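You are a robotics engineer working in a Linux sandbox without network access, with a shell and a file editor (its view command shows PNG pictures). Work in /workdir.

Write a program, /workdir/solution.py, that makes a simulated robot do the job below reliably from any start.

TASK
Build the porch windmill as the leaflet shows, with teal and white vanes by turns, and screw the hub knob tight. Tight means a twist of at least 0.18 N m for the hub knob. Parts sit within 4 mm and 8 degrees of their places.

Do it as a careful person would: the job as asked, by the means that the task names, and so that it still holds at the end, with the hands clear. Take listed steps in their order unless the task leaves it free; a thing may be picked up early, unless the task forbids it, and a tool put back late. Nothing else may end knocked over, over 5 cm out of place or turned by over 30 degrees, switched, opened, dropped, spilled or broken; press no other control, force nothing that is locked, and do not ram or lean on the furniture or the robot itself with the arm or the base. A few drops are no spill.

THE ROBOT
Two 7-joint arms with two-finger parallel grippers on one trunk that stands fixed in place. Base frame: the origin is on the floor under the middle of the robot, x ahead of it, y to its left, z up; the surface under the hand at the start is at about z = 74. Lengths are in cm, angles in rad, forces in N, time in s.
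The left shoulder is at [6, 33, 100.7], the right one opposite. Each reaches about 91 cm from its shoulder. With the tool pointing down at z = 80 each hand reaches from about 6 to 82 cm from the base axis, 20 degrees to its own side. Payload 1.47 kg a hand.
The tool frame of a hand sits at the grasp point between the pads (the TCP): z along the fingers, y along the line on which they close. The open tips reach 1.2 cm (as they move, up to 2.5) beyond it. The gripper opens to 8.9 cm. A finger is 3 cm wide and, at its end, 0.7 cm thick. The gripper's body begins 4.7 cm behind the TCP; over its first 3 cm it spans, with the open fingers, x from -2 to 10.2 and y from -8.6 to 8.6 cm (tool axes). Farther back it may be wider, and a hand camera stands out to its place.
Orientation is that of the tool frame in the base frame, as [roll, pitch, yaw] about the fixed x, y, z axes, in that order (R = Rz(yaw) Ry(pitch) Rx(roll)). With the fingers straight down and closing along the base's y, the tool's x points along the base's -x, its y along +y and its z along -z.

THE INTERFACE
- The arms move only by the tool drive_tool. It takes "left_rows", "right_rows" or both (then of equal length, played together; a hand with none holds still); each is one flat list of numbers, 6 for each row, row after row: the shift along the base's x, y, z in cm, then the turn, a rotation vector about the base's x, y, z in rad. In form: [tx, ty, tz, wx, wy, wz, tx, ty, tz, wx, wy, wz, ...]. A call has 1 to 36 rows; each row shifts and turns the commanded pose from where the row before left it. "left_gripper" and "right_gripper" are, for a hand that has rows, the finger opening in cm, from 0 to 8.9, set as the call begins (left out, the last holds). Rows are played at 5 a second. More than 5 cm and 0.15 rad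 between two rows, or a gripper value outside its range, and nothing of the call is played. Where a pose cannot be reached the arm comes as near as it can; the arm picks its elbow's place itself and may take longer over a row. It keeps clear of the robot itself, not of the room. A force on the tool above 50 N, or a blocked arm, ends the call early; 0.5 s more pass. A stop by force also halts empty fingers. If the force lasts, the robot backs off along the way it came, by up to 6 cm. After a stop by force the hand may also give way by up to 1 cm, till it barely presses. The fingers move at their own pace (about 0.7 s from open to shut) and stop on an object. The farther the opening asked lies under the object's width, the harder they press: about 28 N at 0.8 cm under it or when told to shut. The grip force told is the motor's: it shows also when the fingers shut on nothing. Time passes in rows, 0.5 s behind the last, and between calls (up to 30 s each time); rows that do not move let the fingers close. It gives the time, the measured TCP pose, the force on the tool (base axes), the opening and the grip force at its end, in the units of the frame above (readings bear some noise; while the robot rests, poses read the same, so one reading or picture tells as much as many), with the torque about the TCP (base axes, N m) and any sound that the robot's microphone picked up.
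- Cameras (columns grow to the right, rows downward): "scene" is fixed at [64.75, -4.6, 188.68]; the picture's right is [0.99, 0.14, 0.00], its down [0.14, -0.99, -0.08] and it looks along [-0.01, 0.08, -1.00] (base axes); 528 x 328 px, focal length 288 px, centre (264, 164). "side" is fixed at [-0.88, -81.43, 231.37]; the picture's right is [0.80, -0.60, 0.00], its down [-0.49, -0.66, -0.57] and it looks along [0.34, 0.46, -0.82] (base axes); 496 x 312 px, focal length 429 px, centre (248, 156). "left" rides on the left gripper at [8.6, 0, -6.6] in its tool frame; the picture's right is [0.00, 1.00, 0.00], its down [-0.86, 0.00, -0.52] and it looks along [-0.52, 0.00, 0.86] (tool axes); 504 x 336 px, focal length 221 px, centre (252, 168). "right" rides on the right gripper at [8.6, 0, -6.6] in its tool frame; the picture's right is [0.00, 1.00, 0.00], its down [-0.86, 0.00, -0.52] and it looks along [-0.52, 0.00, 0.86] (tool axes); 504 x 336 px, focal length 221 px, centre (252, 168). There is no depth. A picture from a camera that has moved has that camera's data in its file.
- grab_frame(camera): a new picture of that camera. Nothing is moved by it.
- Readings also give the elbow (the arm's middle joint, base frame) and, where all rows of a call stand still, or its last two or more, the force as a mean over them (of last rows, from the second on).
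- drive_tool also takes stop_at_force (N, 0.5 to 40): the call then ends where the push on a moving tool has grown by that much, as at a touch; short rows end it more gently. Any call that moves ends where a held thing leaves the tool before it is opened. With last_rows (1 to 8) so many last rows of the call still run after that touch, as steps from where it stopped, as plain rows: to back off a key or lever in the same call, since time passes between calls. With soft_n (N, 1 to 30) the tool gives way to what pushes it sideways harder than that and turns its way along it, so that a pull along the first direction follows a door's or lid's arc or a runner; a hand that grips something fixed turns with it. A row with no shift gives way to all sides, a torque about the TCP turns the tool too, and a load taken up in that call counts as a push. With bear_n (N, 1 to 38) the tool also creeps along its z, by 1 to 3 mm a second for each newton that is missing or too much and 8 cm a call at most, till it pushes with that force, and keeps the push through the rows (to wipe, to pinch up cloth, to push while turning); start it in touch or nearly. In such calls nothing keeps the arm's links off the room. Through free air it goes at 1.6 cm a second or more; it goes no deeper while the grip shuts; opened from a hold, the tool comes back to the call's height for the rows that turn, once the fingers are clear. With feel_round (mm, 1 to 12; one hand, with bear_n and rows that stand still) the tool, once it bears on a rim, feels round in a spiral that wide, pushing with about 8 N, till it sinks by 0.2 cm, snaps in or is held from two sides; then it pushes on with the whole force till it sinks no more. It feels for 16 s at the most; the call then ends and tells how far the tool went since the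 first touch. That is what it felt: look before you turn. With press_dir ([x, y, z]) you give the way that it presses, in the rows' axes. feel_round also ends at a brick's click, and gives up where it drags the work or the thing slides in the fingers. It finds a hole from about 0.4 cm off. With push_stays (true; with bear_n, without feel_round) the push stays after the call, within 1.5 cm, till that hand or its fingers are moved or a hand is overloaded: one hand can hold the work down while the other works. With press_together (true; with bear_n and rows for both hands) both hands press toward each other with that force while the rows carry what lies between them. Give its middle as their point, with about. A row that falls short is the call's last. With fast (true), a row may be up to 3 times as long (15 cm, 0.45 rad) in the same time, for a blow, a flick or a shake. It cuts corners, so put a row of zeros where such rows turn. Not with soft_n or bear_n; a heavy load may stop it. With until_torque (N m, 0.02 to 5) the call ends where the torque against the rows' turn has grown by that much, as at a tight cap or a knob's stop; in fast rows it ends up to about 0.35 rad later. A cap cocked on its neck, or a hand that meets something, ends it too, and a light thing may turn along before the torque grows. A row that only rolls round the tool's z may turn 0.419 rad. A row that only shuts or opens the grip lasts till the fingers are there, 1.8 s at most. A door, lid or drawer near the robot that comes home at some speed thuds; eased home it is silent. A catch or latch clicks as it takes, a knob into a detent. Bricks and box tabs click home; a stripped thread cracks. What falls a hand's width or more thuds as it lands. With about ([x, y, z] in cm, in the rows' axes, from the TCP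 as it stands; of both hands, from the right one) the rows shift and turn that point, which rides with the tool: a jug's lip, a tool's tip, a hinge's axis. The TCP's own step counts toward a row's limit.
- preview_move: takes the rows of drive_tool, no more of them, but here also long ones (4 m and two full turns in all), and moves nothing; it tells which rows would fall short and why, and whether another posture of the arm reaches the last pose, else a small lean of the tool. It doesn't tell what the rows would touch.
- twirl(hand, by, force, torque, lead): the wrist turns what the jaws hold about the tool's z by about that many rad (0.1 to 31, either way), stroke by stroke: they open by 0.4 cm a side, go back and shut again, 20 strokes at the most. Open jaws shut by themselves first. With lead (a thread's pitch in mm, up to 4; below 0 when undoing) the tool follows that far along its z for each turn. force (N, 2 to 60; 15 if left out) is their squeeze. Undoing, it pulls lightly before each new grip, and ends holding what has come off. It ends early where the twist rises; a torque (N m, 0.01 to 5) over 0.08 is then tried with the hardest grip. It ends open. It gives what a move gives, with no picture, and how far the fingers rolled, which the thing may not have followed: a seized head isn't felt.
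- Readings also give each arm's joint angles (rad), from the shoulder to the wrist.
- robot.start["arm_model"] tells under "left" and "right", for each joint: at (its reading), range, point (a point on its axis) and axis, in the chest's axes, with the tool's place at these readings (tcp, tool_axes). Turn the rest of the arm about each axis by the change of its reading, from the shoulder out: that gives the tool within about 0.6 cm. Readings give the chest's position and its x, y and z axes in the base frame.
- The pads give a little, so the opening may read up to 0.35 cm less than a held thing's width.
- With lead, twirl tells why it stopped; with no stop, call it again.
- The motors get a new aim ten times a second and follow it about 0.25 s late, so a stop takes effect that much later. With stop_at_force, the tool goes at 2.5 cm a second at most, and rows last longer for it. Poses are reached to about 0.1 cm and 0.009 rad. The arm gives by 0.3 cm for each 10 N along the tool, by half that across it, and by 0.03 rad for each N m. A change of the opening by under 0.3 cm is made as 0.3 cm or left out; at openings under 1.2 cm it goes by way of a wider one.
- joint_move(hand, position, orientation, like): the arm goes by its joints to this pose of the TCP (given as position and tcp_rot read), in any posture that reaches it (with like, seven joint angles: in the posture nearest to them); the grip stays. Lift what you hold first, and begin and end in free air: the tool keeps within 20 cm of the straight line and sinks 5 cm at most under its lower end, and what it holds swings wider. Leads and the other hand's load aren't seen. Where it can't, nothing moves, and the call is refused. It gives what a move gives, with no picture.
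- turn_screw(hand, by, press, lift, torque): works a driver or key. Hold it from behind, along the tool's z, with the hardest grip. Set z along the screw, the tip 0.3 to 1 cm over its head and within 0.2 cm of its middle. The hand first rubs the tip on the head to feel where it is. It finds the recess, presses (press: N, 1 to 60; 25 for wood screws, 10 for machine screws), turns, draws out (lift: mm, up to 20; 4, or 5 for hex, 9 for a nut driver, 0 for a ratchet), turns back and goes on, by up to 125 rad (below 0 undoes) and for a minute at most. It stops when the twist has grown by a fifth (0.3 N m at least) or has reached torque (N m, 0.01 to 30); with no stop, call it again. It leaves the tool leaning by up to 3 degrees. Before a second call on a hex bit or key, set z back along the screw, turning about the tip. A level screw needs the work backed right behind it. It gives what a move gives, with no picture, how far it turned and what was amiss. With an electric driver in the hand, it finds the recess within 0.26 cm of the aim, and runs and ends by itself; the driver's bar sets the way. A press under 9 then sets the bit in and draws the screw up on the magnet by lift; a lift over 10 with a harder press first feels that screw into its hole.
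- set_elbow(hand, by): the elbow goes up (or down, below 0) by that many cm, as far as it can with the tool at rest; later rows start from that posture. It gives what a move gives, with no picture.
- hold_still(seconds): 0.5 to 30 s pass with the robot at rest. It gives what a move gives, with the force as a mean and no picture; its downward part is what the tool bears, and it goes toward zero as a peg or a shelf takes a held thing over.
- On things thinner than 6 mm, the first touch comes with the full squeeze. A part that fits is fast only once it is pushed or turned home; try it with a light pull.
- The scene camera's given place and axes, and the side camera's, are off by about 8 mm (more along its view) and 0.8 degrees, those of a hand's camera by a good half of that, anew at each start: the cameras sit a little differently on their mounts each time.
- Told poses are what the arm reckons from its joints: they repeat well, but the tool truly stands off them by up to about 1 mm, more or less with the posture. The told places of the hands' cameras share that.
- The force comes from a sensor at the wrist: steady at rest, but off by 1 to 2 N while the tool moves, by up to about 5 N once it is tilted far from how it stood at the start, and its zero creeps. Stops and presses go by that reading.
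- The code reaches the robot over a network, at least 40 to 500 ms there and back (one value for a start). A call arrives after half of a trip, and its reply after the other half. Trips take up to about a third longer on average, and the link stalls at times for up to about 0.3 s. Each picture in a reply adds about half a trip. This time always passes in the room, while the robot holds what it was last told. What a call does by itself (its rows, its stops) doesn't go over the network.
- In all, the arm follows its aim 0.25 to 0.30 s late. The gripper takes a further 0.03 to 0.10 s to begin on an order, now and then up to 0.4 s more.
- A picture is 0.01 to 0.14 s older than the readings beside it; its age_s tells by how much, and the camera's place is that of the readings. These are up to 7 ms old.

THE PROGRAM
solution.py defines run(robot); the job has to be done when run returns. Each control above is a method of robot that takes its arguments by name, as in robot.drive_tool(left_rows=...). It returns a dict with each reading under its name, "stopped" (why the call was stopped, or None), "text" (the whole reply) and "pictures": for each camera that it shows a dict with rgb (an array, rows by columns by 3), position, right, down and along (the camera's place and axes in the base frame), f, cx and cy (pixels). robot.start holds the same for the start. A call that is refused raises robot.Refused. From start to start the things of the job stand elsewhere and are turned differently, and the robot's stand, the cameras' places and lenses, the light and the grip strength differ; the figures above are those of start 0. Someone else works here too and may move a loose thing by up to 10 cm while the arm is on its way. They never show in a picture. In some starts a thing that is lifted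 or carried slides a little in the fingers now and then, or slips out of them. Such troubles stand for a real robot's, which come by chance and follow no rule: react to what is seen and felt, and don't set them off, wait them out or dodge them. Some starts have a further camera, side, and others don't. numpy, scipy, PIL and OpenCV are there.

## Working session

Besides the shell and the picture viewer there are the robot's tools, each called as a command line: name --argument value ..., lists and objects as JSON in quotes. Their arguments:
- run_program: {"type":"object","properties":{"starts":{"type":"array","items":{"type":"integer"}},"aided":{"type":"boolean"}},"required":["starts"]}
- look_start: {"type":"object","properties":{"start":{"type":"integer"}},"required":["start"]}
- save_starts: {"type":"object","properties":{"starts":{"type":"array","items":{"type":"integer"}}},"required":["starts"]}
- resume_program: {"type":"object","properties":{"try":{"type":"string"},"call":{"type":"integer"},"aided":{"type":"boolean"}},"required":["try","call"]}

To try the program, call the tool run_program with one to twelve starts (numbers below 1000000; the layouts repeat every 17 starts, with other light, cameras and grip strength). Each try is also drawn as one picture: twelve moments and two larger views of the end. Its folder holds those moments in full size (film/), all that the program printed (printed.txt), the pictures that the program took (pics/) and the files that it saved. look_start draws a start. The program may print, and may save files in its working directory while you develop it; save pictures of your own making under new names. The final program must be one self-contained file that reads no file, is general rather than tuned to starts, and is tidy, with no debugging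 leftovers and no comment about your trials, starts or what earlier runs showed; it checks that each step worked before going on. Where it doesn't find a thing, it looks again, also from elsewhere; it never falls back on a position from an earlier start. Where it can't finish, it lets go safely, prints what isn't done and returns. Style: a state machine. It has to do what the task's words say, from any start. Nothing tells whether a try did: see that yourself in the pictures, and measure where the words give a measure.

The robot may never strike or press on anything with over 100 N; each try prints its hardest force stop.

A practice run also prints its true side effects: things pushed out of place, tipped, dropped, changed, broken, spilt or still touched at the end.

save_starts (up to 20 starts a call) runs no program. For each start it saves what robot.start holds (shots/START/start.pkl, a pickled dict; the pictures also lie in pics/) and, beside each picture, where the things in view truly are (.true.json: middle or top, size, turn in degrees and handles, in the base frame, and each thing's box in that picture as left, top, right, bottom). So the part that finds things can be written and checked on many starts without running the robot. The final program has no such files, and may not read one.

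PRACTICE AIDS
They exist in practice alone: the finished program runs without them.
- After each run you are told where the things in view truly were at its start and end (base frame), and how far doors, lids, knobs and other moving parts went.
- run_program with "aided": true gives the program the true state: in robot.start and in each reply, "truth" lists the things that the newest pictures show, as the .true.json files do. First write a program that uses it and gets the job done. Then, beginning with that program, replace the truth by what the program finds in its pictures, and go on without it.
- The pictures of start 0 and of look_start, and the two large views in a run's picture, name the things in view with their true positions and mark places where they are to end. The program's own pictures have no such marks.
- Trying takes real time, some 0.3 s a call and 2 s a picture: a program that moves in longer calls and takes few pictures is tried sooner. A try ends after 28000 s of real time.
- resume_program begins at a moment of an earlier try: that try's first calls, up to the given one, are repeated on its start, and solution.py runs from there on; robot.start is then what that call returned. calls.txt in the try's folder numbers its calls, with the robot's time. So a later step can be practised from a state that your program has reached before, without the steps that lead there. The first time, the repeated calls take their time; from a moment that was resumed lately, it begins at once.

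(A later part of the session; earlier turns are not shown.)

```bash
cd /workdir && cat dev/mk.sh && cat dev/a_base.py dev/b_shape.py dev/c_view.py
```

```text
#!/bin/bash
# dev/mk.sh x_dev : development build;  dev/mk.sh : final build (lines ending in "# dev" stripped)
cd /workdir
if [ $# -eq 0 ]; then cat dev/[a-k]_*.py | grep -v '# dev$' > solution.py; else cat dev/[a-k]_*.py > solution.py; fi
for f in "$@"; do cat dev/$f.py >> solution.py; done
python3 -m py_compile solution.py && wc -l solution.py
import collections
import functools
import math

import cv2
import numpy as np
from scipy.spatial.transform import Rotation

X, Y, Z = np.eye(3)


def unit(v):
    v = np.asarray(v, float)
    return v / (np.linalg.norm(v, axis=-1, keepdims=True) + 1e-12)


def turn(vector):
    """The rotation matrix of a rotation vector."""
    return cv2.Rodrigues(np.asarray(vector, float).reshape(3, 1))[0]


def turn_vector(matrix):
    return Rotation.from_matrix(matrix).as_rotvec()


def frame(rotation=None, origin=(0, 0, 0)):
    pose = np.eye(4)
    if rotation is not None:
        pose[:3, :3] = rotation
    pose[:3, 3] = origin
    return pose


def squared_up(pose):
    """A pose with the rounding errors taken out of its rotation."""
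    return frame(Rotation.from_matrix(pose[:3, :3]).as_matrix(), pose[:3, 3])


def inverse(pose):
    return frame(pose[:3, :3].T, -pose[:3, :3].T @ pose[:3, 3])


def carry(pose, points):
    return np.asarray(points, float) @ pose[:3, :3].T + pose[:3, 3]


def shifted(pose, by):
    return frame(pose[:3, :3], pose[:3, 3] + by)


def flat_pose(origin, yaw):
    return frame(turn(yaw * Z), origin)


def yaw_of(pose):
    return math.atan2(pose[1, 0], pose[0, 0])


def tilt_of(pose):
    return math.acos(min(1.0, max(-1.0, pose[2, 2])))


def wrap(angle, period=2 * math.pi):
    return (angle + period / 2) % period - period / 2


def heading(angle):
    return np.array([math.cos(angle), math.sin(angle), 0.0])


def tool_axes(yaw, lean=0.0):
    """Fingers down, the camera looking toward yaw, the tips leaning that way by lean."""
    return turn(yaw * Z) @ turn(-lean * Y) @ np.diag([-1.0, 1.0, -1.0])


# ---------------------------------------------------------------- shapes

BEECH, PAINT, WALNUT, RED, DARK = range(5)
# For each material, a mix of red, green and blue that is greater on the part than beside it:
# at its outline, and where a lit face meets a side wall.
OUTLINE_MIX = np.array([[1, 0, 0], [0, 0, 1], [1, 0, 0], [1, -1, 0], [-0.4, -0.6, 0]], np.float32)
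CREASE_MIX = np.array([[1, 0, 0], [0, 0, 1], [1, 0, 0], [1, -1, 0], [0.6, 0.6, 0.6]], np.float32)


def arc(radius, start=0.0, end=2 * math.pi, centre=(0.0, 0.0), count=24):
    """Points along a circle; a whole circle does not repeat its first point."""
    angles = np.linspace(start, end, count, endpoint=abs(end - start) < 6.28)
    return np.array(centre) + radius * np.c_[np.cos(angles), np.sin(angles)]


def box(x0, x1, y0, y1):
    (x0, x1), (y0, y1) = sorted((x0, x1)), sorted((y0, y1))
    return np.array([[x0, y0], [x1, y0], [x1, y1], [x0, y1]], float)


def spun(outline, angle):
    return np.asarray(outline) @ turn(angle * Z)[:2, :2].T


def raised(outline, z):
    return np.c_[outline, np.full(len(outline), z)]


def pieces(length, spacing):
    count = max(1, int(round(length / spacing)))
    return (np.arange(count) + 0.5) / count


class Shape:
    """A rigid thing made of prisms: points on its edges, its top faces, and convex solids."""

    def __init__(self):
        self.edges = np.zeros((0, 4, 3))  # point, its face's normal, the way out of that face, next face's normal
        self.stuff = np.zeros(0, int)
        self.tops = []
        self.solids = []
        self.corners = np.zeros((0, 3))

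    def prism(self, outline, z0, z1, stuff, spacing, holes=(), place=np.eye(4), taper=1.0, foot=True, solid=True):
        """Outlines run anticlockwise. Without foot the prism stands on another and shows no lower edge."""
        loops = [np.asarray(outline, float)] + [np.asarray(hole, float)[::-1] for hole in holes]
        rows = []
        for loop in loops:
            low, high = raised(loop, z0), raised(loop * taper, z1)
            runs = np.roll(low, -1, 0) - low
            outs, walls = np.cross(unit(runs), Z), unit(np.cross(runs, high - low))
            for index, (run, out, wall) in enumerate(zip(runs, outs, walls)):
                after, up = (index + 1) % len(loop), np.cross(wall, unit(run))
                for part in pieces(np.linalg.norm(run), spacing):
                    top, bottom = high[index] + part * taper * run, low[index] + part * run
                    rows += [(top, Z, out, wall), (top, wall, up, Z)]
                    rows += [(bottom, -Z, out, wall), (bottom, wall, -up, -Z)] if foot else []
                for corner, way, beside in ((index, -unit(run), index - 1), (after, unit(run), after)):
                    for part in pieces(z1 - z0, 1.5 * spacing):
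                        rows.append((low[corner] + part * (high[corner] - low[corner]), wall, way, walls[beside]))
        rows = np.array(rows) @ place[:3, :3].T
        rows[:, 0] += place[:3, 3]
        self.edges = np.concatenate([self.edges, rows])
        self.stuff = np.r_[self.stuff, np.full(len(rows), stuff)]
        self.tops.append((stuff, [carry(place, raised(loop, z1)) for loop in loops]))
        self.corners = np.r_[self.corners, carry(place, np.r_[raised(loops[0], z0), raised(loops[0] * taper, z1)])]
        return self.block(loops[0] * taper, z0, z1, place) if solid else self

    def block(self, outline, z0, z1, place=np.eye(4)):
        """Add a solid over a convex outline."""
        low = raised(outline[::max(1, len(outline) // 12)], z0)
        normals = np.r_[np.cross(unit(np.roll(low, -1, 0) - low), Z), [Z, -Z]] @ place[:3, :3].T
        points = carry(place, np.r_[low, [z1 * Z, z0 * Z]])
        self.solids.append(np.c_[normals, np.sum(normals * points, 1)])
        return self

    def hides(self, pose, eye, points, margin):
        """Which points the shape, grown by the margin, hides from the eye."""
        local = inverse(pose)
        eye, points = carry(local, eye), carry(local, points)
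        hidden = np.zeros(len(points), bool)
        for planes in self.solids:
            room = planes[:, 3] + margin - planes[:, :3] @ eye
            rate = (points - eye) @ planes[:, :3].T
            meets = room / np.where(np.abs(rate) < 1e-9, 1e-9, rate)
            enters = np.where(rate <= -1e-9, meets, 0.0).max(1)
            leaves = np.where(rate > -1e-9, meets, 1.0).min(1)
            hidden |= enters < np.minimum(leaves, 1.0)
        return hidden


EIGHTH = math.pi / 4
BOARD_THICKNESS, SWEEP = 0.9, 14.3
WHEEL_TOP, HUB_TOP, HUB_RADIUS, STUD_TOP, KEYHOLE_RADIUS = 0.8, 2.6, 4.4, 7.6, 2.6


def windows(outer, inner, half_spoke, first):
    """The eight openings between a wheel's spokes."""
    far, near = math.asin(half_spoke / outer), math.asin(half_spoke / inner)
    window = np.r_[arc(outer, far, EIGHTH - far, count=7), arc(inner, EIGHTH - near, near, count=4)]
    return [spun(window, first + k * EIGHTH) for k in range(8)]


def back_shape():
    """The wooden wheel with its slotted hub and stud; a keyhole opens along x."""
    mouth, throat = math.asin(0.4 / HUB_RADIUS), math.asin(0.4 / 0.66)
    sector = np.r_[arc(0.66, -throat, throat - 2 * math.pi, (KEYHOLE_RADIUS, 0), 11),
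                   arc(HUB_RADIUS, mouth, EIGHTH - mouth, count=6)]
    shape = Shape().prism(arc(10.99, count=96), 0, WHEEL_TOP, WALNUT, 0.6, windows(9.58, 4.1, 0.61, 0), solid=False)
    shape.prism(np.concatenate([spun(sector, k * EIGHTH) for k in range(8)]), WHEEL_TOP, HUB_TOP, WALNUT, 0.3,
                foot=False, solid=False)
    return shape.block(arc(HUB_RADIUS), 0, HUB_TOP).block(arc(0.45), HUB_TOP, STUD_TOP)


def vane_shape():
    """A vane from the foot of its bulb outward along x: bulb, neck, shank and pitched blade."""
    throat = math.asin(0.355 / 0.6)
    root = np.r_[arc(0.6, throat, 2 * math.pi - throat, count=18), [[2.2, -0.355], [2.2, 0.355]]]
    blade = [[4.4, -1.71], [11.08, -3.4], [11.59, 0], [11.08, 3.4], [4.4, 1.71]]
    shape = Shape().prism(root, 0, 1.66, BEECH, 0.18, solid=False)
    shape.block(arc(0.6), 0, 1.66).block(box(0, 2.1, -0.355, 0.355), 0, 1.66)
    shape.prism(box(2.07, 4.35, -0.635, 0.635), 0, 1.66, PAINT, 0.18)
    return shape.prism(blade, -0.4, 0, PAINT, 0.3, place=frame(turn(0.337 * X), [0, 0, 1.55]))


def hoop_shape():
    """The spoked hoop; x lies midway between two spokes."""
    shape = Shape().prism(arc(9.28, count=72), 0.8, 1.2, DARK, 0.7, windows(8.68, 3.0, 0.21, EIGHTH / 2), solid=False)
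    shape.prism(arc(4.39, count=48), 0, 0.8, DARK, 0.5)
    return shape.prism(arc(1.8, count=36), 1.2, 2.4, DARK, 0.3, [arc(0.45, count=20)], foot=False)


def disc_shape():
    return Shape().prism(arc(2.9, count=72), 0, 1.0, PAINT, 0.3, [arc(0.45, count=20)])


def star_shape():
    """The star, with a point along x."""
    outline = [(1.57 if k % 2 else 2.93) * heading(k * math.pi / 5)[:2] for k in range(10)]
    shape = Shape().prism(outline, 0, 0.9, RED, 0.2, [arc(0.44, count=20)], solid=False)
    for k in range(5):
        shape.block(spun([[0, 0], outline[-1], outline[0], outline[1]], 0.4 * math.pi * k), 0, 0.9)
    return shape


def knob_shape():
    """The knob: a collar, a twelve-sided head with a corner along x, and a bevelled top."""
    shape = Shape().prism(arc(0.8, count=24), 0, 0.75, DARK, 0.2)
    shape.prism(arc(1.31, count=12), 0.75, 1.8, DARK, 0.15)
    return shape.prism(arc(1.29, count=36), 1.8, 2.12, DARK, 0.2, taper=0.83, foot=False)


FINGER_HALF, PAD_HALF, WIDE_OPEN = 1.58, 1.45, 8.9


def tip_reach(opening):
    """How far the finger tips stand beyond the TCP; their links swing them out as they shut."""
    return math.sqrt(5.5 ** 2 - (opening / 2 - 0.9) ** 2) - 3.12


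def finger_length(opening):
    """How far beyond the TCP the fingers make contact."""
    return tip_reach(opening) + 0.15


def finger_blocks(opening):
    """The fingers in the tool frame, as (x half-width, y from, y to, z from, z to) on one side."""
    tip, inner = tip_reach(opening), opening / 2
    return [(PAD_HALF, inner, inner + 0.18, tip - 4.9, tip),
            (FINGER_HALF, inner + 0.18, inner + 0.7, tip - 4.7, tip - 0.08),
            (0.8, inner + 0.7, inner + 1.39, tip - 4.7, tip - 1.05),
            (1.9, inner + 0.1, inner + 2.2, tip - 7.0, tip - 4.6),
            (1.9, inner + 0.1, inner + 3.6, tip - 10.0, tip - 6.2)]


@functools.lru_cache(64)
def finger_shape(opening):
    shape = Shape()
    for index, (half, y0, y1, z0, z1) in enumerate(finger_blocks(opening)):
        for side in (1, -1):
            outline = box(-half, half, side * y0, side * y1)
            if index < 2:
                shape.prism(outline, z1 - (3.8, 1.7)[index], z1, DARK, 0.15, foot=False, solid=False)
            shape.block(outline, z0, z1)
    return shape


# ---------------------------------------------------------------- pictures

MOUNT = squared_up(frame(np.array([Y, [-0.8559, 0, -0.5171], [-0.5171, 0, 0.8559]]).T, [8.64, 0, -6.62]))
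BOARD_GREEN = np.array([85, 111, 92], np.float32)


class Camera:
    """What is learnt about a hand's camera: how it sits on its mount, and its colour cast."""

    def __init__(self):
        self.correction = np.eye(4)
        self.gains = None
        self.offsets = collections.deque(maxlen=8)


class View:
    """One picture of a hand's camera."""

    def __init__(self, picture, camera, opening, position):
        self.camera = camera
        self.opening = opening
        self.rgb = np.asarray(picture["rgb"], np.float32)[..., :3]
        self.size = np.array(self.rgb.shape[1::-1])
        self.focal, self.centre = picture["f"], np.array([picture["cx"], picture["cy"]]) - 0.5
        axes = np.array([picture["right"], picture["down"], picture["along"]]).T
        told = squared_up(frame(axes, picture["position"]))
        # The camera's told place is smoother than the tool's reading, but stands a little off it.
        camera.offsets.append(position - (told @ inverse(MOUNT))[:3, 3])
        self.told = shifted(told, np.mean(camera.offsets, 0))
        self.tool = self.told @ inverse(MOUNT)
        self.shares = {}

    @property
    def pose(self):
        return self.told @ self.camera.correction

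    def project(self, points):
        local = carry(inverse(self.pose), points)
        return local[..., :2] / np.maximum(local[..., 2:], 0.5) * self.focal + self.centre

    def shows(self, points, border=2.0, screens=(), margin=0.15):
        """Which points lie in the picture and behind neither the fingers nor the screens."""
        pixels = self.project(points)
        seen = np.all((pixels > border) & (pixels < self.size - 1 - border), 1)
        for shape, pose in [(finger_shape(round(self.opening, 1)), self.tool), *screens]:
            seen[seen] = ~shape.hides(pose, self.pose[:3, 3], points[seen], margin)
        return seen

    def colours(self):
        """A mask for each colour, after the cast has been taken out by the board's green."""
        smooth = cv2.GaussianBlur(self.rgb, (0, 0), 0.7) + 1
        red, green, blue = smooth.transpose(2, 0, 1)
        board = (green > 1.12 * red) & (green < 1.8 * red) & (green > 1.02 * blue) & (green > 40)
        if board.mean() > (0.02 if self.camera.gains is None else 0.3):
            self.camera.gains = BOARD_GREEN / np.median(smooth[board], 0)
        smooth = smooth * (1.0 if self.camera.gains is None else self.camera.gains)
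        red, green, blue = np.log(smooth).transpose(2, 0, 1)
        warm, cool, light = red - green, blue - green, np.log(smooth.max(2) / BOARD_GREEN[1])
        burnt = self.rgb.min(2) > 235
        grey = (warm > -0.12) & (warm < 0.17) & (cool > -0.26) & (cool < 0.12)
        return {"green": (warm > -0.5) & (warm <= -0.12) & (cool > -0.38) & (cool < -0.05) & ~burnt,
                "wood": (warm > 0.08) & (warm < 0.45) & (cool > -0.62) & (cool < -0.17) & ~(grey & (light > 0.3)),
                "teal": (warm < -0.55) & (cool > -0.15),
                "red": (warm > 0.55) & (cool > -0.45),
                "pale": (grey & (light > -0.1)) | burnt,
                "dark": (np.abs(warm) < 0.16) & (cool > -0.17) & (light < -0.2) | (light < -1.3)}

    def share(self, colour):
        """How much of each pixel has a colour; blurred outlines are unmixed from what lies beside them."""
        if colour not in self.shares:
            mask = self.colours[colour].astype(np.float32)
            core, near = cv2.erode(mask, np.ones((3, 3))), cv2.dilate(mask, np.ones((5, 5)))
            inner, outer = (cv2.GaussianBlur(self.rgb * side[..., None], (0, 0), 2.0)
                            / (cv2.GaussianBlur(side, (0, 0), 2.0)[..., None] + 1e-6)
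                            for side in (core + 0.05 * mask, 1.001 - near))
            mix = np.sum((self.rgb - outer) * (inner - outer), 2) / (np.sum((inner - outer) ** 2, 2) + 60)
            self.shares[colour] = np.maximum(core, near * mix.clip(0, 1))
        return self.shares[colour]

    def weights(self):
        """How much each pixel tells about the table: most in the middle, nothing behind the fingers."""
        columns, rows = np.meshgrid(*(np.linspace(0, size - 1, size // 4) for size in self.size))
        rays = np.dstack([(columns - self.centre[0]) / self.focal, (rows - self.centre[1]) / self.focal, np.ones_like(rows)])
        free = self.shows(carry(self.pose, 20 * rays.reshape(-1, 3)), 0.5, margin=0.4).reshape(rows.shape)
        weights = free / np.sum(rays ** 2, 2) ** 6
        return cv2.resize(weights.astype(np.float32), tuple(self.size), interpolation=cv2.INTER_NEAREST)

    def sample(self, image, points):
        pixels = self.project(points).astype(np.float32).reshape(-1, points.shape[-2], 2)
        taken = cv2.remap(image, pixels[..., 0], pixels[..., 1], cv2.INTER_LINEAR)
        return taken.reshape(points.shape[:-1])

    def edge_offsets(self, shape, pose, reach, screens=(), colour=None, fingers=False):
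        """Look across a shape's edges, reach pixels either way, for the edges in the picture.

        Gives the edge points, how each one's offset changes as it moves, the offsets and their
        strengths. With a colour, the outline of that colour's mask is sought instead.
        """
        rows = shape.edges @ pose[:3, :3].T
        points, normals, outs, besides = rows[:, 0] + pose[:3, 3], rows[:, 1], rows[:, 2], rows[:, 3]
        eye = self.pose[:3, 3]
        sight = unit(eye - points)
        facing = np.sum(normals * sight, 1)
        outline = (facing > 0) & (np.sum(besides * sight, 1) <= 0)
        lit = (facing > 0.15) & (normals[:, 2] > 0.5)
        crease = lit & ~outline & (normals[:, 2] > besides[:, 2] + 0.3) & (np.sum(normals * besides, 1) < 0.75)
        if colour:
            used = outline & (shape.stuff != BEECH)
        elif fingers:
            used = outline
        else:
            used = crease | outline & (lit | (shape.stuff == DARK))
        index = np.nonzero(used)[0]
        if not fingers:
            index = index[self.shows(points[index], reach + 2, screens)]
        beyond = points[index] + 0.04 * outs[index]
        if colour:
            beyond = eye + 2 * (beyond + 0.04 * besides[index] - eye)
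        index = index[~shape.hides(pose, eye, beyond, -0.02)]
        if len(index) < 3:
            return np.zeros((0, 3)), np.zeros((0, 3)), np.zeros(0), np.zeros(0)
        points, outs = points[index], outs[index]
        pixels = self.project(points)
        along = unit(self.project(points + 0.01 * np.cross(normals[index], outs)) - pixels)
        across = along[:, ::-1] * [1, -1]
        across *= np.sign(np.sum(across * (self.project(points + 0.01 * outs) - pixels), 1))[:, None]

        steps = np.arange(-reach - 1, reach + 1.01, 0.5)
        profile = 0.0
        for side in (-1, 0, 1):
            grid = (pixels[:, None] + steps[:, None] * across[:, None] + side * along[:, None]).astype(np.float32)
            taken = cv2.remap(self.share(colour) if colour else self.rgb, grid[..., 0], grid[..., 1], cv2.INTER_LINEAR)
            profile = profile + taken / 3
        if colour:
            profile = 40 * profile
        else:
            mix = np.where(outline[index, None], OUTLINE_MIX[shape.stuff[index]], CREASE_MIX[shape.stuff[index]])
            profile = np.einsum("nsc,nc->ns", profile, mix)
        fall = profile[:, :-2] - profile[:, 2:]
        fall[:, 1:-1] = (fall[:, :-2] + 2 * fall[:, 1:-1] + fall[:, 2:]) / 4
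        before, here, after, steps = fall[:, :-2], fall[:, 1:-1], fall[:, 2:], steps[2:-2]
        merit = np.sqrt(np.where((here >= before) & (here > after), np.maximum(here, 0), 0))
        merit *= np.exp(-0.5 * (steps / (0.8 * reach)) ** 2)
        best = np.arange(len(index)), merit.argmax(1)
        bend = np.minimum(before[best] - 2 * here[best] + after[best], -1e-6)
        offsets = steps[best[1]] + 0.5 * np.clip(0.5 * (before[best] - after[best]) / bend, -0.5, 0.5)
        strengths = np.where(merit[best] > 0, np.clip((here[best] - 2) / 8, 0, 1), 0)

        local = carry(inverse(self.pose), points)
        slopes = np.c_[across, -np.sum(across * local[:, :2], 1) / local[:, 2]] * self.focal / local[:, 2:]
        return points, slopes @ self.pose[:3, :3].T, offsets, strengths


def twist_rows(pose, points, slopes):
    """How the offsets change as the points shift and turn with a pose, in that pose's own axes."""
    slopes = slopes @ pose[:3, :3]
    return np.c_[slopes, np.cross(carry(inverse(pose), points), slopes)]


def twisted(pose, twist):
    return pose @ frame(turn(twist[3:]), twist[:3])


def twist_between(pose, other):
    step = inverse(pose) @ other
    return np.r_[step[:3, 3], turn_vector(step[:3, :3])]


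def trust(offsets, strengths, reach):
    return strengths / (1 + (offsets / (0.2 * reach)) ** 2) / (0.2 * reach + 0.2) ** 2


class Guess:
    """Where a thing is expected, and how far off (cm, rad) it may be along and about a pivot's axes."""

    def __init__(self, pose, spread, pivot=None):
        self.pose, self.pivot = pose, pose if pivot is None else pivot
        self.stiffness = np.asarray(spread, float) ** -2


def robust_step(rows, offsets, strengths, reach, stiffness, pull):
    """The change that best removes the offsets, ignoring strays, against springs that pull toward a guess."""
    step = np.zeros(len(pull))
    for scale in (2.5, 1.5, 1.0):
        weighted = rows.T * trust(offsets - rows @ step, strengths, scale * reach)
        step = np.linalg.solve(weighted @ rows + np.diag(stiffness), weighted @ offsets + stiffness * pull)
    return step


def fit_pose(shape, guess, views, reaches, screens=(), colour=None, start=None):
    """Move a shape till its edges lie on the pictures' edges, sought within ever fewer pixels."""
    arm = inverse(guess.pivot) @ guess.pose
    pivot = guess.pivot if start is None else start @ inverse(arm)
    for reach in reaches:
        found = [view.edge_offsets(shape, pivot @ arm, reach, screens, colour) for view in views]
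        points, slopes, offsets, strengths = (np.concatenate(column) for column in zip(*found))
        rows, pull = twist_rows(pivot, points, slopes), twist_between(pivot, guess.pivot)
        pivot = twisted(pivot, robust_step(rows, offsets, strengths, reach, guess.stiffness, pull))
    return squared_up(pivot @ arm)


def share_on_edges(found, within):
    """The share of edge points that have an edge of the picture within so many pixels."""
    offsets, strengths = (np.concatenate([row[k] for row in found]) for k in (-2, -1))
    return float(np.sum(np.minimum(2 * strengths, 1) * (np.abs(offsets) < within)) / max(len(offsets), 30))


def agreement(shape, pose, views, screens=(), colour=None):
    return share_on_edges([view.edge_offsets(shape, pose, 2, screens, colour) for view in views], 1.1 if colour else 0.8)


def find_fingers(views):
    """Set a camera roughly: shift it till its fingers' outline parts dark from light in all its pictures."""
    view = views[0]
    view.camera.correction = np.eye(4)
    light = cv2.GaussianBlur(np.log(np.max([each.rgb[..., 1] for each in views], 0).clip(15, 90)), (0, 0), 1.5)
    points, slopes = view.edge_offsets(finger_shape(round(view.opening, 2)), view.tool, 2, fingers=True)[:2]
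    across, along = np.arange(-1.5, 1.51, 0.15), np.arange(-2.1, 2.11, 0.3)
    shifts = np.stack(np.meshgrid(across, across, along), -1).reshape(-1, 3)
    moved = points - (shifts @ view.told[:3, :3].T)[:, None]
    contrast = view.sample(light, moved + 0.15 * unit(slopes)) - view.sample(light, moved - 0.15 * unit(slopes))
    view.camera.correction = frame(None, shifts[contrast.mean(1).argmax()])


def calibrate(views, shape, pose):
    """Find how the cameras sit, from their own fingers and a shape that stands level; gives its pose."""
    cameras = list({id(view.camera): view.camera for view in views}.values())
    for reach in (9, 7, 6, 5, 4, 3, 2, 2, 2):
        size = 6 + 6 * len(cameras)
        matrix = np.diag(np.r_[[0.1] * 3, 1e10, 1e10, 1.0, np.tile([4.0] * 3 + [1e4] * 3, len(cameras))])
        vector = np.zeros(size)
        for view in views:
            column = 6 + 6 * cameras.index(view.camera)
            for fingers in (True, False):
                thing = (finger_shape(round(view.opening, 2)), view.tool) if fingers else (shape, pose)
                near = min(reach, 4) if fingers else reach
                points, slopes, offsets, strengths = view.edge_offsets(*thing, near, fingers=fingers)
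                rows = np.zeros((len(points), size))
                rows[:, column:column + 6] = -twist_rows(view.pose, points, slopes)
                if not fingers:
                    rows[:, :6] = twist_rows(pose, points, slopes)
                weighted = rows.T * trust(offsets, strengths, 1.5 * near)
                matrix += weighted @ rows
                vector += weighted @ offsets
        step = np.linalg.solve(matrix, vector).reshape(-1, 6)
        pose = twisted(pose, step[0])
        for camera, twist in zip(cameras, step[1:]):
            camera.correction = twisted(camera.correction, twist)
    return pose
```

```bash
cd /workdir && cat dev/d_kin.py dev/e_hand.py dev/f_find.py
```

```text
# ---------------------------------------------------------------- arms and hands

class Kinematics:
    """The joints of one arm: what it can reach, and in which posture."""

    def __init__(self, start, hand):
        model = start["arm_model"][hand]
        chest = squared_up(frame(np.array(start["chest axes"], float).T, start["chest position"]))
        self.at = np.array(model["at"])
        self.low, self.high = np.array(model["range"]).T
        self.points = carry(chest, model["point"])
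        self.axes = unit(np.array(model["axis"]) @ chest[:3, :3].T)
        self.tool = chest @ squared_up(frame(np.array(model["tool_axes"]).T, model["tcp"]))
        self.shoulder = self.points[1]
        elbow, wrist = self.points[3], self.points[5]
        self.span = np.linalg.norm(elbow - self.shoulder) + np.linalg.norm(wrist - elbow)
        local = carry(inverse(self.tool), wrist)
        self.wrist_back, self.wrist_aside = -local[2], math.hypot(local[0], local[1])
        self.sense = math.copysign(1.0, self.axes[0][2])
        self.roll_sense = math.copysign(1.0, self.axes[6] @ self.tool[:3, 2])

    def forward(self, joints):
        """The tool's pose, and a point and the direction of each joint's axis."""
        pose, points, axes = np.eye(4), [], []
        for point, axis, angle in zip(self.points, self.axes, joints - self.at):
            points.append(carry(pose, point))
            axes.append(pose[:3, :3] @ axis)
            rotation = turn(axis * angle)
            pose = pose @ frame(rotation, point - rotation @ point)
        return pose @ self.tool, np.array(points), np.array(axes)

    def spare_reach(self, pose):
        """How much farther the arm could stretch at this pose of the tool."""
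        away = pose[:3, 3] - self.wrist_back * pose[:3, 2] - self.shoulder
        along = away @ pose[:3, 2]
        across = math.sqrt(max(away @ away - along * along, 0.0))
        return self.span - math.hypot(along, across - self.wrist_aside)

    def solve(self, pose, seed):
        """Joints that reach the pose with the elbow up and off their stops, or None."""
        joints = np.clip(seed, self.low + 0.1, self.high - 0.1)
        upright = np.array([0, 0, 1.0, 0, 0.5, 0, 0])
        for step in range(40):
            tool, points, axes = self.forward(joints)
            error = np.r_[(pose[:3, 3] - tool[:3, 3]) / 30, turn_vector(pose[:3, :3] @ tool[:3, :3].T)]
            jacobian = np.vstack([np.cross(axes, tool[:3, 3] - points).T / 30, axes.T])
            over = joints - np.clip(joints, self.low + 0.2, self.high - 0.2)
            over[3] = min(joints[3] - 0.5, 0.0) + max(over[3], 0.0)
            weight = 1e-4 * (upright + 60.0 * (over != 0))
            pull = 1e-4 * (upright * joints + 60.0 * over)
            damping = 0.1 * (error @ error) + 2e-4
            change = np.linalg.solve(jacobian.T @ jacobian + np.diag(weight + damping), jacobian.T @ error - pull)
            joints = joints + change * min(1.0, 0.5 / (np.abs(change).max() + 1e-9))
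            if np.abs(change).max() < 2e-3:
                break
        inside = np.all(joints > self.low + 0.04) and np.all(joints < self.high - 0.04)
        return joints if inside and np.abs(error).max() < 8e-3 else None

    def seed(self, pose):
        """Rough joints for a pose: the arm points toward it and the last joint makes up the turn."""
        away = pose[:3, 3] - self.wrist_back * pose[:3, 2] - self.shoulder
        joints = np.array([self.sense * math.atan2(away[1], away[0]), 0.4, 0, 1.6, 0, 1.1, 0])
        tool = self.forward(joints)[0]
        joints[6] = self.roll_sense * math.atan2(pose[:3, 0] @ tool[:3, 1], pose[:3, 0] @ tool[:3, 0])
        return joints

    def rough_roll(self, pose):
        return self.roll_sense * self.seed(pose)[6]

    def postures(self, pose):
        """The good postures for a pose; near the last joint's stop there is one on either side."""
        if self.spare_reach(pose) < 0.15:
            return []
        *seed, roll = self.seed(pose)
        rolls = [roll] + ([roll - math.copysign(2 * math.pi, roll)] if abs(roll) > 2.7 else [])
        found = [self.solve(pose, np.r_[seed, angle]) for angle in rolls]
        return sorted((joints for joints in found if joints is not None), key=lambda joints: abs(joints[2]))


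class Setback(Exception):
    """A step did not go as planned; the job is taken up again from a fresh look."""


class Rig:
    """The robot and its newest readings."""

    def __init__(self, robot):
        self.robot, self.readings = robot, robot.start

    def call(self, control, **arguments):
        try:
            self.readings = getattr(self.robot, control)(**arguments)
        except self.robot.Refused as refusal:
            raise Setback(f"{control} was refused: {refusal}") from refusal
        return self.readings["stopped"]


class Hand:
    """One arm with its gripper and camera. Its aim is the commanded pose, from which rows go on."""

    def __init__(self, rig, name):
        self.rig, self.name = rig, name
        self.kinematics = Kinematics(rig.robot.start, name)
        self.side = math.copysign(1.0, self.kinematics.shoulder[1])
        self.camera = Camera()
        self.aim = self.pose
        self.parked = False

    def reading(self, key):
        return np.array(self.rig.readings[f"{self.name}_{key}"], float)

    @property
    def pose(self):
        return frame(Rotation.from_euler("xyz", self.reading("tcp_rot")).as_matrix(), self.reading("position"))

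    @property
    def opening(self):
        return float(self.reading("opening"))

    @property
    def push(self):
        return float(self.reading("ft_force")[2])

    @property
    def twist(self):
        """The torque against a clockwise turn, seen from above."""
        return float(self.reading("wrist_torque")[2])

    @property
    def roll(self):
        """The last joint's angle, counted about the tool's z."""
        return self.kinematics.roll_sense * self.reading("joint angles")[6]

    def reaches(self, *poses):
        return (all(self.kinematics.spare_reach(pose) > 0.4 for pose in poses)
                and all(self.kinematics.postures(pose) for pose in poses))

    def look(self):
        picture = self.rig.robot.grab_frame(camera=self.name)["pictures"][self.name]
        return View(picture, self.camera, self.opening, self.reading("position"))

    def follow(self, poses, grip=None, **options):
        """Pass through poses, one a row; gives why the move was stopped, or None."""
        if grip is not None:
            options[f"{self.name}_gripper"] = float(np.clip(grip, 0, WIDE_OPEN))
        for first in range(0, len(poses), 36):
            path = [self.aim, *poses[first:first + 36]]
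            rows = [np.r_[b[:3, 3] - a[:3, 3], turn_vector(b[:3, :3] @ a[:3, :3].T)] for a, b in zip(path, path[1:])]
            stopped = self.rig.call("drive_tool", **{f"{self.name}_rows": np.ravel(rows).tolist()}, **options)
            self.aim = self.pose if stopped else path[-1]
            if stopped and "row's line" in stopped:
                way = unit(path[-1][:3, 3] - path[0][:3, 3])
                self.aim = shifted(path[-1], way * (way @ (self.aim[:3, 3] - path[-1][:3, 3])))
            if stopped:
                return stopped
        return None

    def glide(self, goal, step=4.0, rest=0, grip=None, **options):
        """Go straight to a pose and rest there for some rows; gives why the move was stopped, or None."""
        shift, spin = goal[:3, 3] - self.aim[:3, 3], turn_vector(goal[:3, :3] @ self.aim[:3, :3].T)
        count = max(1, math.ceil(max(np.linalg.norm(shift) / step, np.linalg.norm(spin) / 0.13)))
        poses = [frame(turn(part * spin) @ self.aim[:3, :3], self.aim[:3, 3] + part * shift)
                 for part in np.arange(1, count + 1) / count]
        return self.follow(poses + [goal] * rest, grip, **options)

    def rise(self, by, **options):
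        return self.glide(shifted(self.aim, by * Z), **options)

    def revolve(self, centre, angle, step, sink=0.0, **options):
        """Turn about an upright axis through the centre, anticlockwise from above."""
        count = math.ceil(abs(angle) / step)
        turns = [flat_pose(centre - part * sink * Z, part * angle) for part in np.arange(1, count + 1) / count]
        return self.follow([pose @ shifted(self.aim, -centre) for pose in turns], **options)

    def grip(self, opening):
        self.follow([self.aim] * 2, opening)

    def above(self, pose, height):
        """The pose raised to a height, and drawn toward the shoulder if it would be out of reach there."""
        pose = shifted(pose, max(0.0, height - pose[2, 3]) * Z)
        inward = unit((self.kinematics.shoulder - pose[:3, 3]) * [1, 1, 0])
        for _ in range(60):
            if self.kinematics.spare_reach(pose) < 0.6:
                pose = shifted(pose, 0.25 * inward)
        return pose

    def swing(self, goal, final):
        """Go by the joints to a pose, in the posture from which the final pose is reached."""
        wanted = (self.kinematics.postures(final) or [np.zeros(7)])[0]
        postures = sorted(self.kinematics.postures(goal), key=lambda joints: np.abs(joints - wanted).max())
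        like = {"like": postures[0].tolist()} if postures else {}
        stopped = self.rig.call("joint_move", hand=self.name, position=goal[:3, 3].tolist(), **like,
                                orientation=Rotation.from_matrix(goal[:3, :3]).as_euler("xyz").tolist())
        self.aim = self.pose if stopped else goal
        return stopped

    def travel(self, goal, height, grip=None):
        """Up to the height, across and down to the goal, where the hand comes to rest."""
        self.parked = False
        stopped = self.aim[2, 3] < height - 1 and self.glide(self.above(self.aim, height))
        stopped = stopped or self.swing(self.above(goal, height), goal) or self.glide(goal, 3.0, 2, grip)
        miss = twist_between(goal, self.pose)
        if stopped or np.linalg.norm(miss[:3]) > 0.6 or np.linalg.norm(miss[3:]) > 0.04:
            raise Setback(f"the {self.name} hand did not get to its goal: {stopped or 'it fell short'}")

    def park(self, height):
        if not self.parked:
            self.travel(frame(tool_axes(math.pi), [38, 52 * self.side, height + 8]), height)
            self.parked = True


# ---------------------------------------------------------------- finding things

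CELL, MAP_CORNER, MAP_SIZE = 0.25, np.array([22.0, -84.0]), (328, 672)
FLAT = 1.5, 1.5, 0.05, 0.01, 0.01, 0.5
BACK_PLAY = 0.8, 0.8, 0.08, 0.001, 0.001, 0.1
VANE_PLAY, STUD_PLAY = (0.04, 0.04, 0.03, 0.02, 0.015, 0.035), (0.04, 0.04, 0.03, 0.004, 0.004, 0.1)


def cells_of(points):
    return (np.asarray(points)[..., :2] - MAP_CORNER) / CELL


def map_at(image, points):
    cells = np.clip(np.rint(cells_of(points)).astype(int), 0, np.array(MAP_SIZE) - 1)
    return image[cells[..., 1], cells[..., 0]]


def paint(image, loops, value):
    cv2.fillPoly(image, [np.rint(16 * loop).astype(np.int32) for loop in loops], float(value), shift=4)


def grown(mask, by):
    size = 2 * round(by / CELL) + 1
    return cv2.dilate(mask, cv2.getStructuringElement(cv2.MORPH_ELLIPSE, (size, size)))


def from_above(views, colour, level):
    """A map of where the pictures show this colour at this height, and of where they show anything."""
    plane = np.array([[CELL, 0, MAP_CORNER[0]], [0, CELL, MAP_CORNER[1]], [0, 0, level], [0, 0, 1]])
    sums = 0.0
    for view in views:
        lens = np.array([[view.focal, 0, view.centre[0], 0], [0, view.focal, view.centre[1], 0], [0, 0, 1, 0]])
        layers = np.dstack([view.share(colour) * view.weights, view.weights])
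        sums = sums + cv2.warpPerspective(layers, lens @ inverse(view.pose) @ plane, MAP_SIZE,
                                          flags=cv2.INTER_LINEAR | cv2.WARP_INVERSE_MAP)
    return sums[..., 0] / (sums[..., 1] + 1e-9), sums[..., 1] > 0


class Kind:
    """A sort of part: its shape and colour, the turn after which it repeats, and the tilts it can rest in."""

    def __init__(self, name, shape, colour, period, middle, tilts=()):
        self.name, self.shape, self.colour, self.period = name, shape, colour, period
        self.middle = np.array(middle, float)
        self.size = np.linalg.norm(shape.corners - self.middle, axis=1).max()
        self.tilts = [turn(tilt) for tilt in tilts]
        self.loosely = 1.5, 1.5, 0.05 * self.size, 0.2, 0.2, 0.5

    def templates(self):
        """For each yaw, a filter that is high where the part's colour fills its outline and stops there."""
        half = round((self.size + 1.2) / CELL)
        templates = []
        for yaw in np.arange(0, max(self.period, 0.1) - 0.01, math.radians(9)):
            inside = np.zeros((2 * half + 1,) * 2, np.float32)
            for stuff, loops in self.shape.tops:
                if stuff != BEECH:
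                    paint(inside, [spun((loop - self.middle)[:, :2], yaw) / CELL + half for loop in loops], 1)
            around = grown(inside, 1.0) - grown(inside, 0.25)
            templates.append((yaw, inside / inside.sum() - around / around.sum()))
        return templates

    def sightings(self, views, ground_level, least=0.45, most=8):
        """The likeness, place and yaw of what looks most like this part in the pictures."""
        level = ground_level + self.middle[2]
        mask, seen = from_above(views, self.colour, level)
        left, top, width, height = cv2.boundingRect(seen.astype(np.uint8))
        mask = mask[top:top + height, left:left + width]
        scores = np.array([cv2.filter2D(mask, -1, kernel, borderType=cv2.BORDER_CONSTANT) for _, kernel in self.templates])
        best, which = scores.max(0), scores.argmax(0)
        for _ in range(most):
            _, score, _, (column, row) = cv2.minMaxLoc(best)
            if score < least:
                return
            spot = MAP_CORNER + CELL * np.array([left + column, top + row])
            yield score, np.r_[spot, level], self.templates[which[row, column]][0]
            cv2.circle(best, (column, row), round(3.0 / CELL), 0.0, -1)

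    def match(self, pose, views, screens=()):
        return np.mean([agreement(self.shape, pose, views, screens, colour) for colour in (None, self.colour)])

    def fit(self, guess, views, screens=(), reach=6):
        """Fit first to the colour's outline, which is hard to mistake, then to the exact edges."""
        rough = fit_pose(self.shape, guess, views, (reach, 0.7 * reach, 3, 3), screens, self.colour)
        return fit_pose(self.shape, guess, views, (2, 2, 2), screens, start=rough)


ROLLS = [angle * X for angle in (-0.4, 0.4, -0.7, 0.7, 2.8)]
SIDES = [angle * heading(k * EIGHTH) for angle in (0.97, 1.55) for k in range(8)]
SLOPES = [0.3 * heading(2 * k * EIGHTH) for k in range(4)]
BACK = Kind("back", back_shape(), "wood", EIGHTH, (0, 0, 1.0))
TEAL = Kind("teal vane", vane_shape(), "teal", 2 * math.pi, (7.9, 0, 1.55), ROLLS)
WHITE = Kind("white vane", TEAL.shape, "pale", 2 * math.pi, TEAL.middle, ROLLS)
HOOP = Kind("hoop", hoop_shape(), "dark", EIGHTH, (0, 0, 1.1), SLOPES + [math.pi * X])
DISC = Kind("disc", disc_shape(), "pale", 0.0, (0, 0, 0.9), SLOPES)
STAR = Kind("star", star_shape(), "red", 0.4 * math.pi, (0, 0, 0.8), SLOPES)
KNOB = Kind("knob", knob_shape(), "dark", 0.0, (0, 0, 1.3), SIDES + [math.pi * X])
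VANES = TEAL, WHITE
KINDS = *VANES, HOOP, DISC, STAR, KNOB
SEAT_HEIGHTS = {HOOP: HUB_TOP, DISC: 5.0, STAR: 6.0, KNOB: STUD_TOP - 0.1}


class Part:
    def __init__(self, kind, pose, match=0.0):
        self.kind, self.pose, self.match = kind, pose, match

    @property
    def middle(self):
        return carry(self.pose, self.kind.middle)

    @property
    def screen(self):
        return self.kind.shape, self.pose

    def coincides(self, other):
        return self.kind.colour == other.kind.colour and np.linalg.norm((self.middle - other.middle)[:2]) < 2.5

    def emboss(self, heights):
        """Raise a map of heights to this part's top."""
        for _, loops in self.kind.shape.tops:
            loops = [carry(self.pose, loop) for loop in loops]
            face = np.zeros_like(heights)
            paint(face, [cells_of(loop) for loop in loops], loops[0][:, 2].max())
            np.maximum(heights, face, out=heights)


def resting(kind, spot, rotation, floor, eye):
    """The pose of a part that is seen toward a spot from the eye and lies on a map of heights."""
    pose = frame(rotation, spot - rotation @ kind.middle)
    corners = carry(pose, kind.shape.corners)
    rise = np.max(map_at(floor, corners) - corners[:, 2])
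    return shifted(pose, rise * (eye - spot) / (eye - spot)[2])


def identify(kind, spot, yaw, views, floors):
    """The pose in which a part of this kind, resting at this spot, best explains the pictures."""
    views = sorted(views, key=lambda view: -view.sample(view.weights, spot + 2.5 * raised(arc(1, count=8), 0)).mean())[:2]
    best = None
    for tilt, spread in [(np.eye(3), FLAT)] + [(tilt, kind.loosely) for tilt in [np.eye(3), *kind.tilts]]:
        poses = [resting(kind, spot, turn(yaw * Z) @ tilt, floor, views[0].pose[:3, 3]) for floor in floors]
        for pose in poses[:1] + [pose for pose in poses[1:] if pose[2, 3] > poses[0][2, 3] + 0.5]:
            pose = kind.fit(Guess(pose, spread, frame(None, carry(pose, kind.middle))), views)
            match = kind.match(pose, views) - (0.0 if spread is FLAT else 0.04 + 0.02 * tilt_of(pose))
            if best is None or match > best.match:
                best = Part(kind, pose, match)
            if best.match > 0.88:
                return best
    return best


def refine(part, views, floors):
    """A part's pose and its match, measured anew with a further picture."""
    kind, views = part.kind, views[-3:]
    pose = kind.fit(Guess(part.pose, kind.loosely, frame(None, part.middle)), views, reach=8)
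    fresh = identify(kind, carry(pose, kind.middle), yaw_of(pose), views, floors)
    match = kind.match(pose, views) - 0.04 - 0.02 * tilt_of(pose)
    return (pose, match) if match > fresh.match else (fresh.pose, fresh.match)


def fit_assembly(expected, fitted, view, screens):
    """Fit the back and the parts on it together, each part within its play; gives the back's pose and the match."""
    def edges(reach, coloured):
        parts = [Part(BACK, back)] + [Part(part.kind, back @ pose) for part, pose in zip(fitted, poses)]
        return [(part.pose, *view.edge_offsets(part.kind.shape, part.pose, reach,
                                               [other.screen for other in parts if other is not part] + screens,
                                               part.kind.colour if coloured else None)) for part in parts]

    back, poses = expected, [part.pose for part in fitted]
    stiffness = np.concatenate([BACK_PLAY] + [VANE_PLAY if part.kind in VANES else STUD_PLAY for part in fitted]) ** -2
    for reach, coloured in ((12, True), (8, True), (5, True), (3, True), (3, False), (2, False), (2, False)):
        found, blocks = edges(reach, coloured), []
        for index, (pose, points, slopes, _, _) in enumerate(found):
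            blocks.append(np.zeros((len(points), len(stiffness))))
            blocks[-1][:, :6] = twist_rows(back, points, slopes)
            blocks[-1][:, 6 * index:6 * index + 6] = twist_rows(pose, points, slopes)
        offsets, strengths = (np.concatenate([row[k] for row in found]) for k in (3, 4))
        pull = [twist_between(back, expected)] + [twist_between(pose, part.pose) for part, pose in zip(fitted, poses)]
        twists = robust_step(np.concatenate(blocks), offsets, strengths, reach, stiffness, np.concatenate(pull)).reshape(-1, 6)
        back, poses = twisted(back, twists[0]), [twisted(pose, twist) for pose, twist in zip(poses, twists[1:])]
    return flat_pose(back[:3, 3], yaw_of(back)), share_on_edges(edges(2, False), 0.8)


def locate_near(kind, seat, view, screens):
    """The pose and match of a part that was let go over its seat: home, or hanging above it."""
    best = None
    for lift, spread in [(0.0, (0.1, 0.1, 0.06, 0.015, 0.015, 0.06))] + [(lift, kind.loosely) for lift in (0.0, 0.9, 2.0, 3.4)]:
        pose = kind.fit(Guess(shifted(seat, lift * Z), spread), [view], screens, 8)
        match = kind.match(pose, [view], screens) - (0.05 if spread is kind.loosely else 0.0)
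        if best is None or match > best[1]:
            best = pose, match
        if best[1] > 0.8:
            break
    return best


def in_place(kind, miss):
    """Whether a part that is off its seat by this twist counts as seated."""
    turned = abs(wrap(miss[5], kind.period)) if kind.period else 0.0
    return np.linalg.norm(miss[:2]) < 0.3 and miss[2] < 0.25 and np.linalg.norm(miss[3:5]) < 0.08 and turned < 0.09
```

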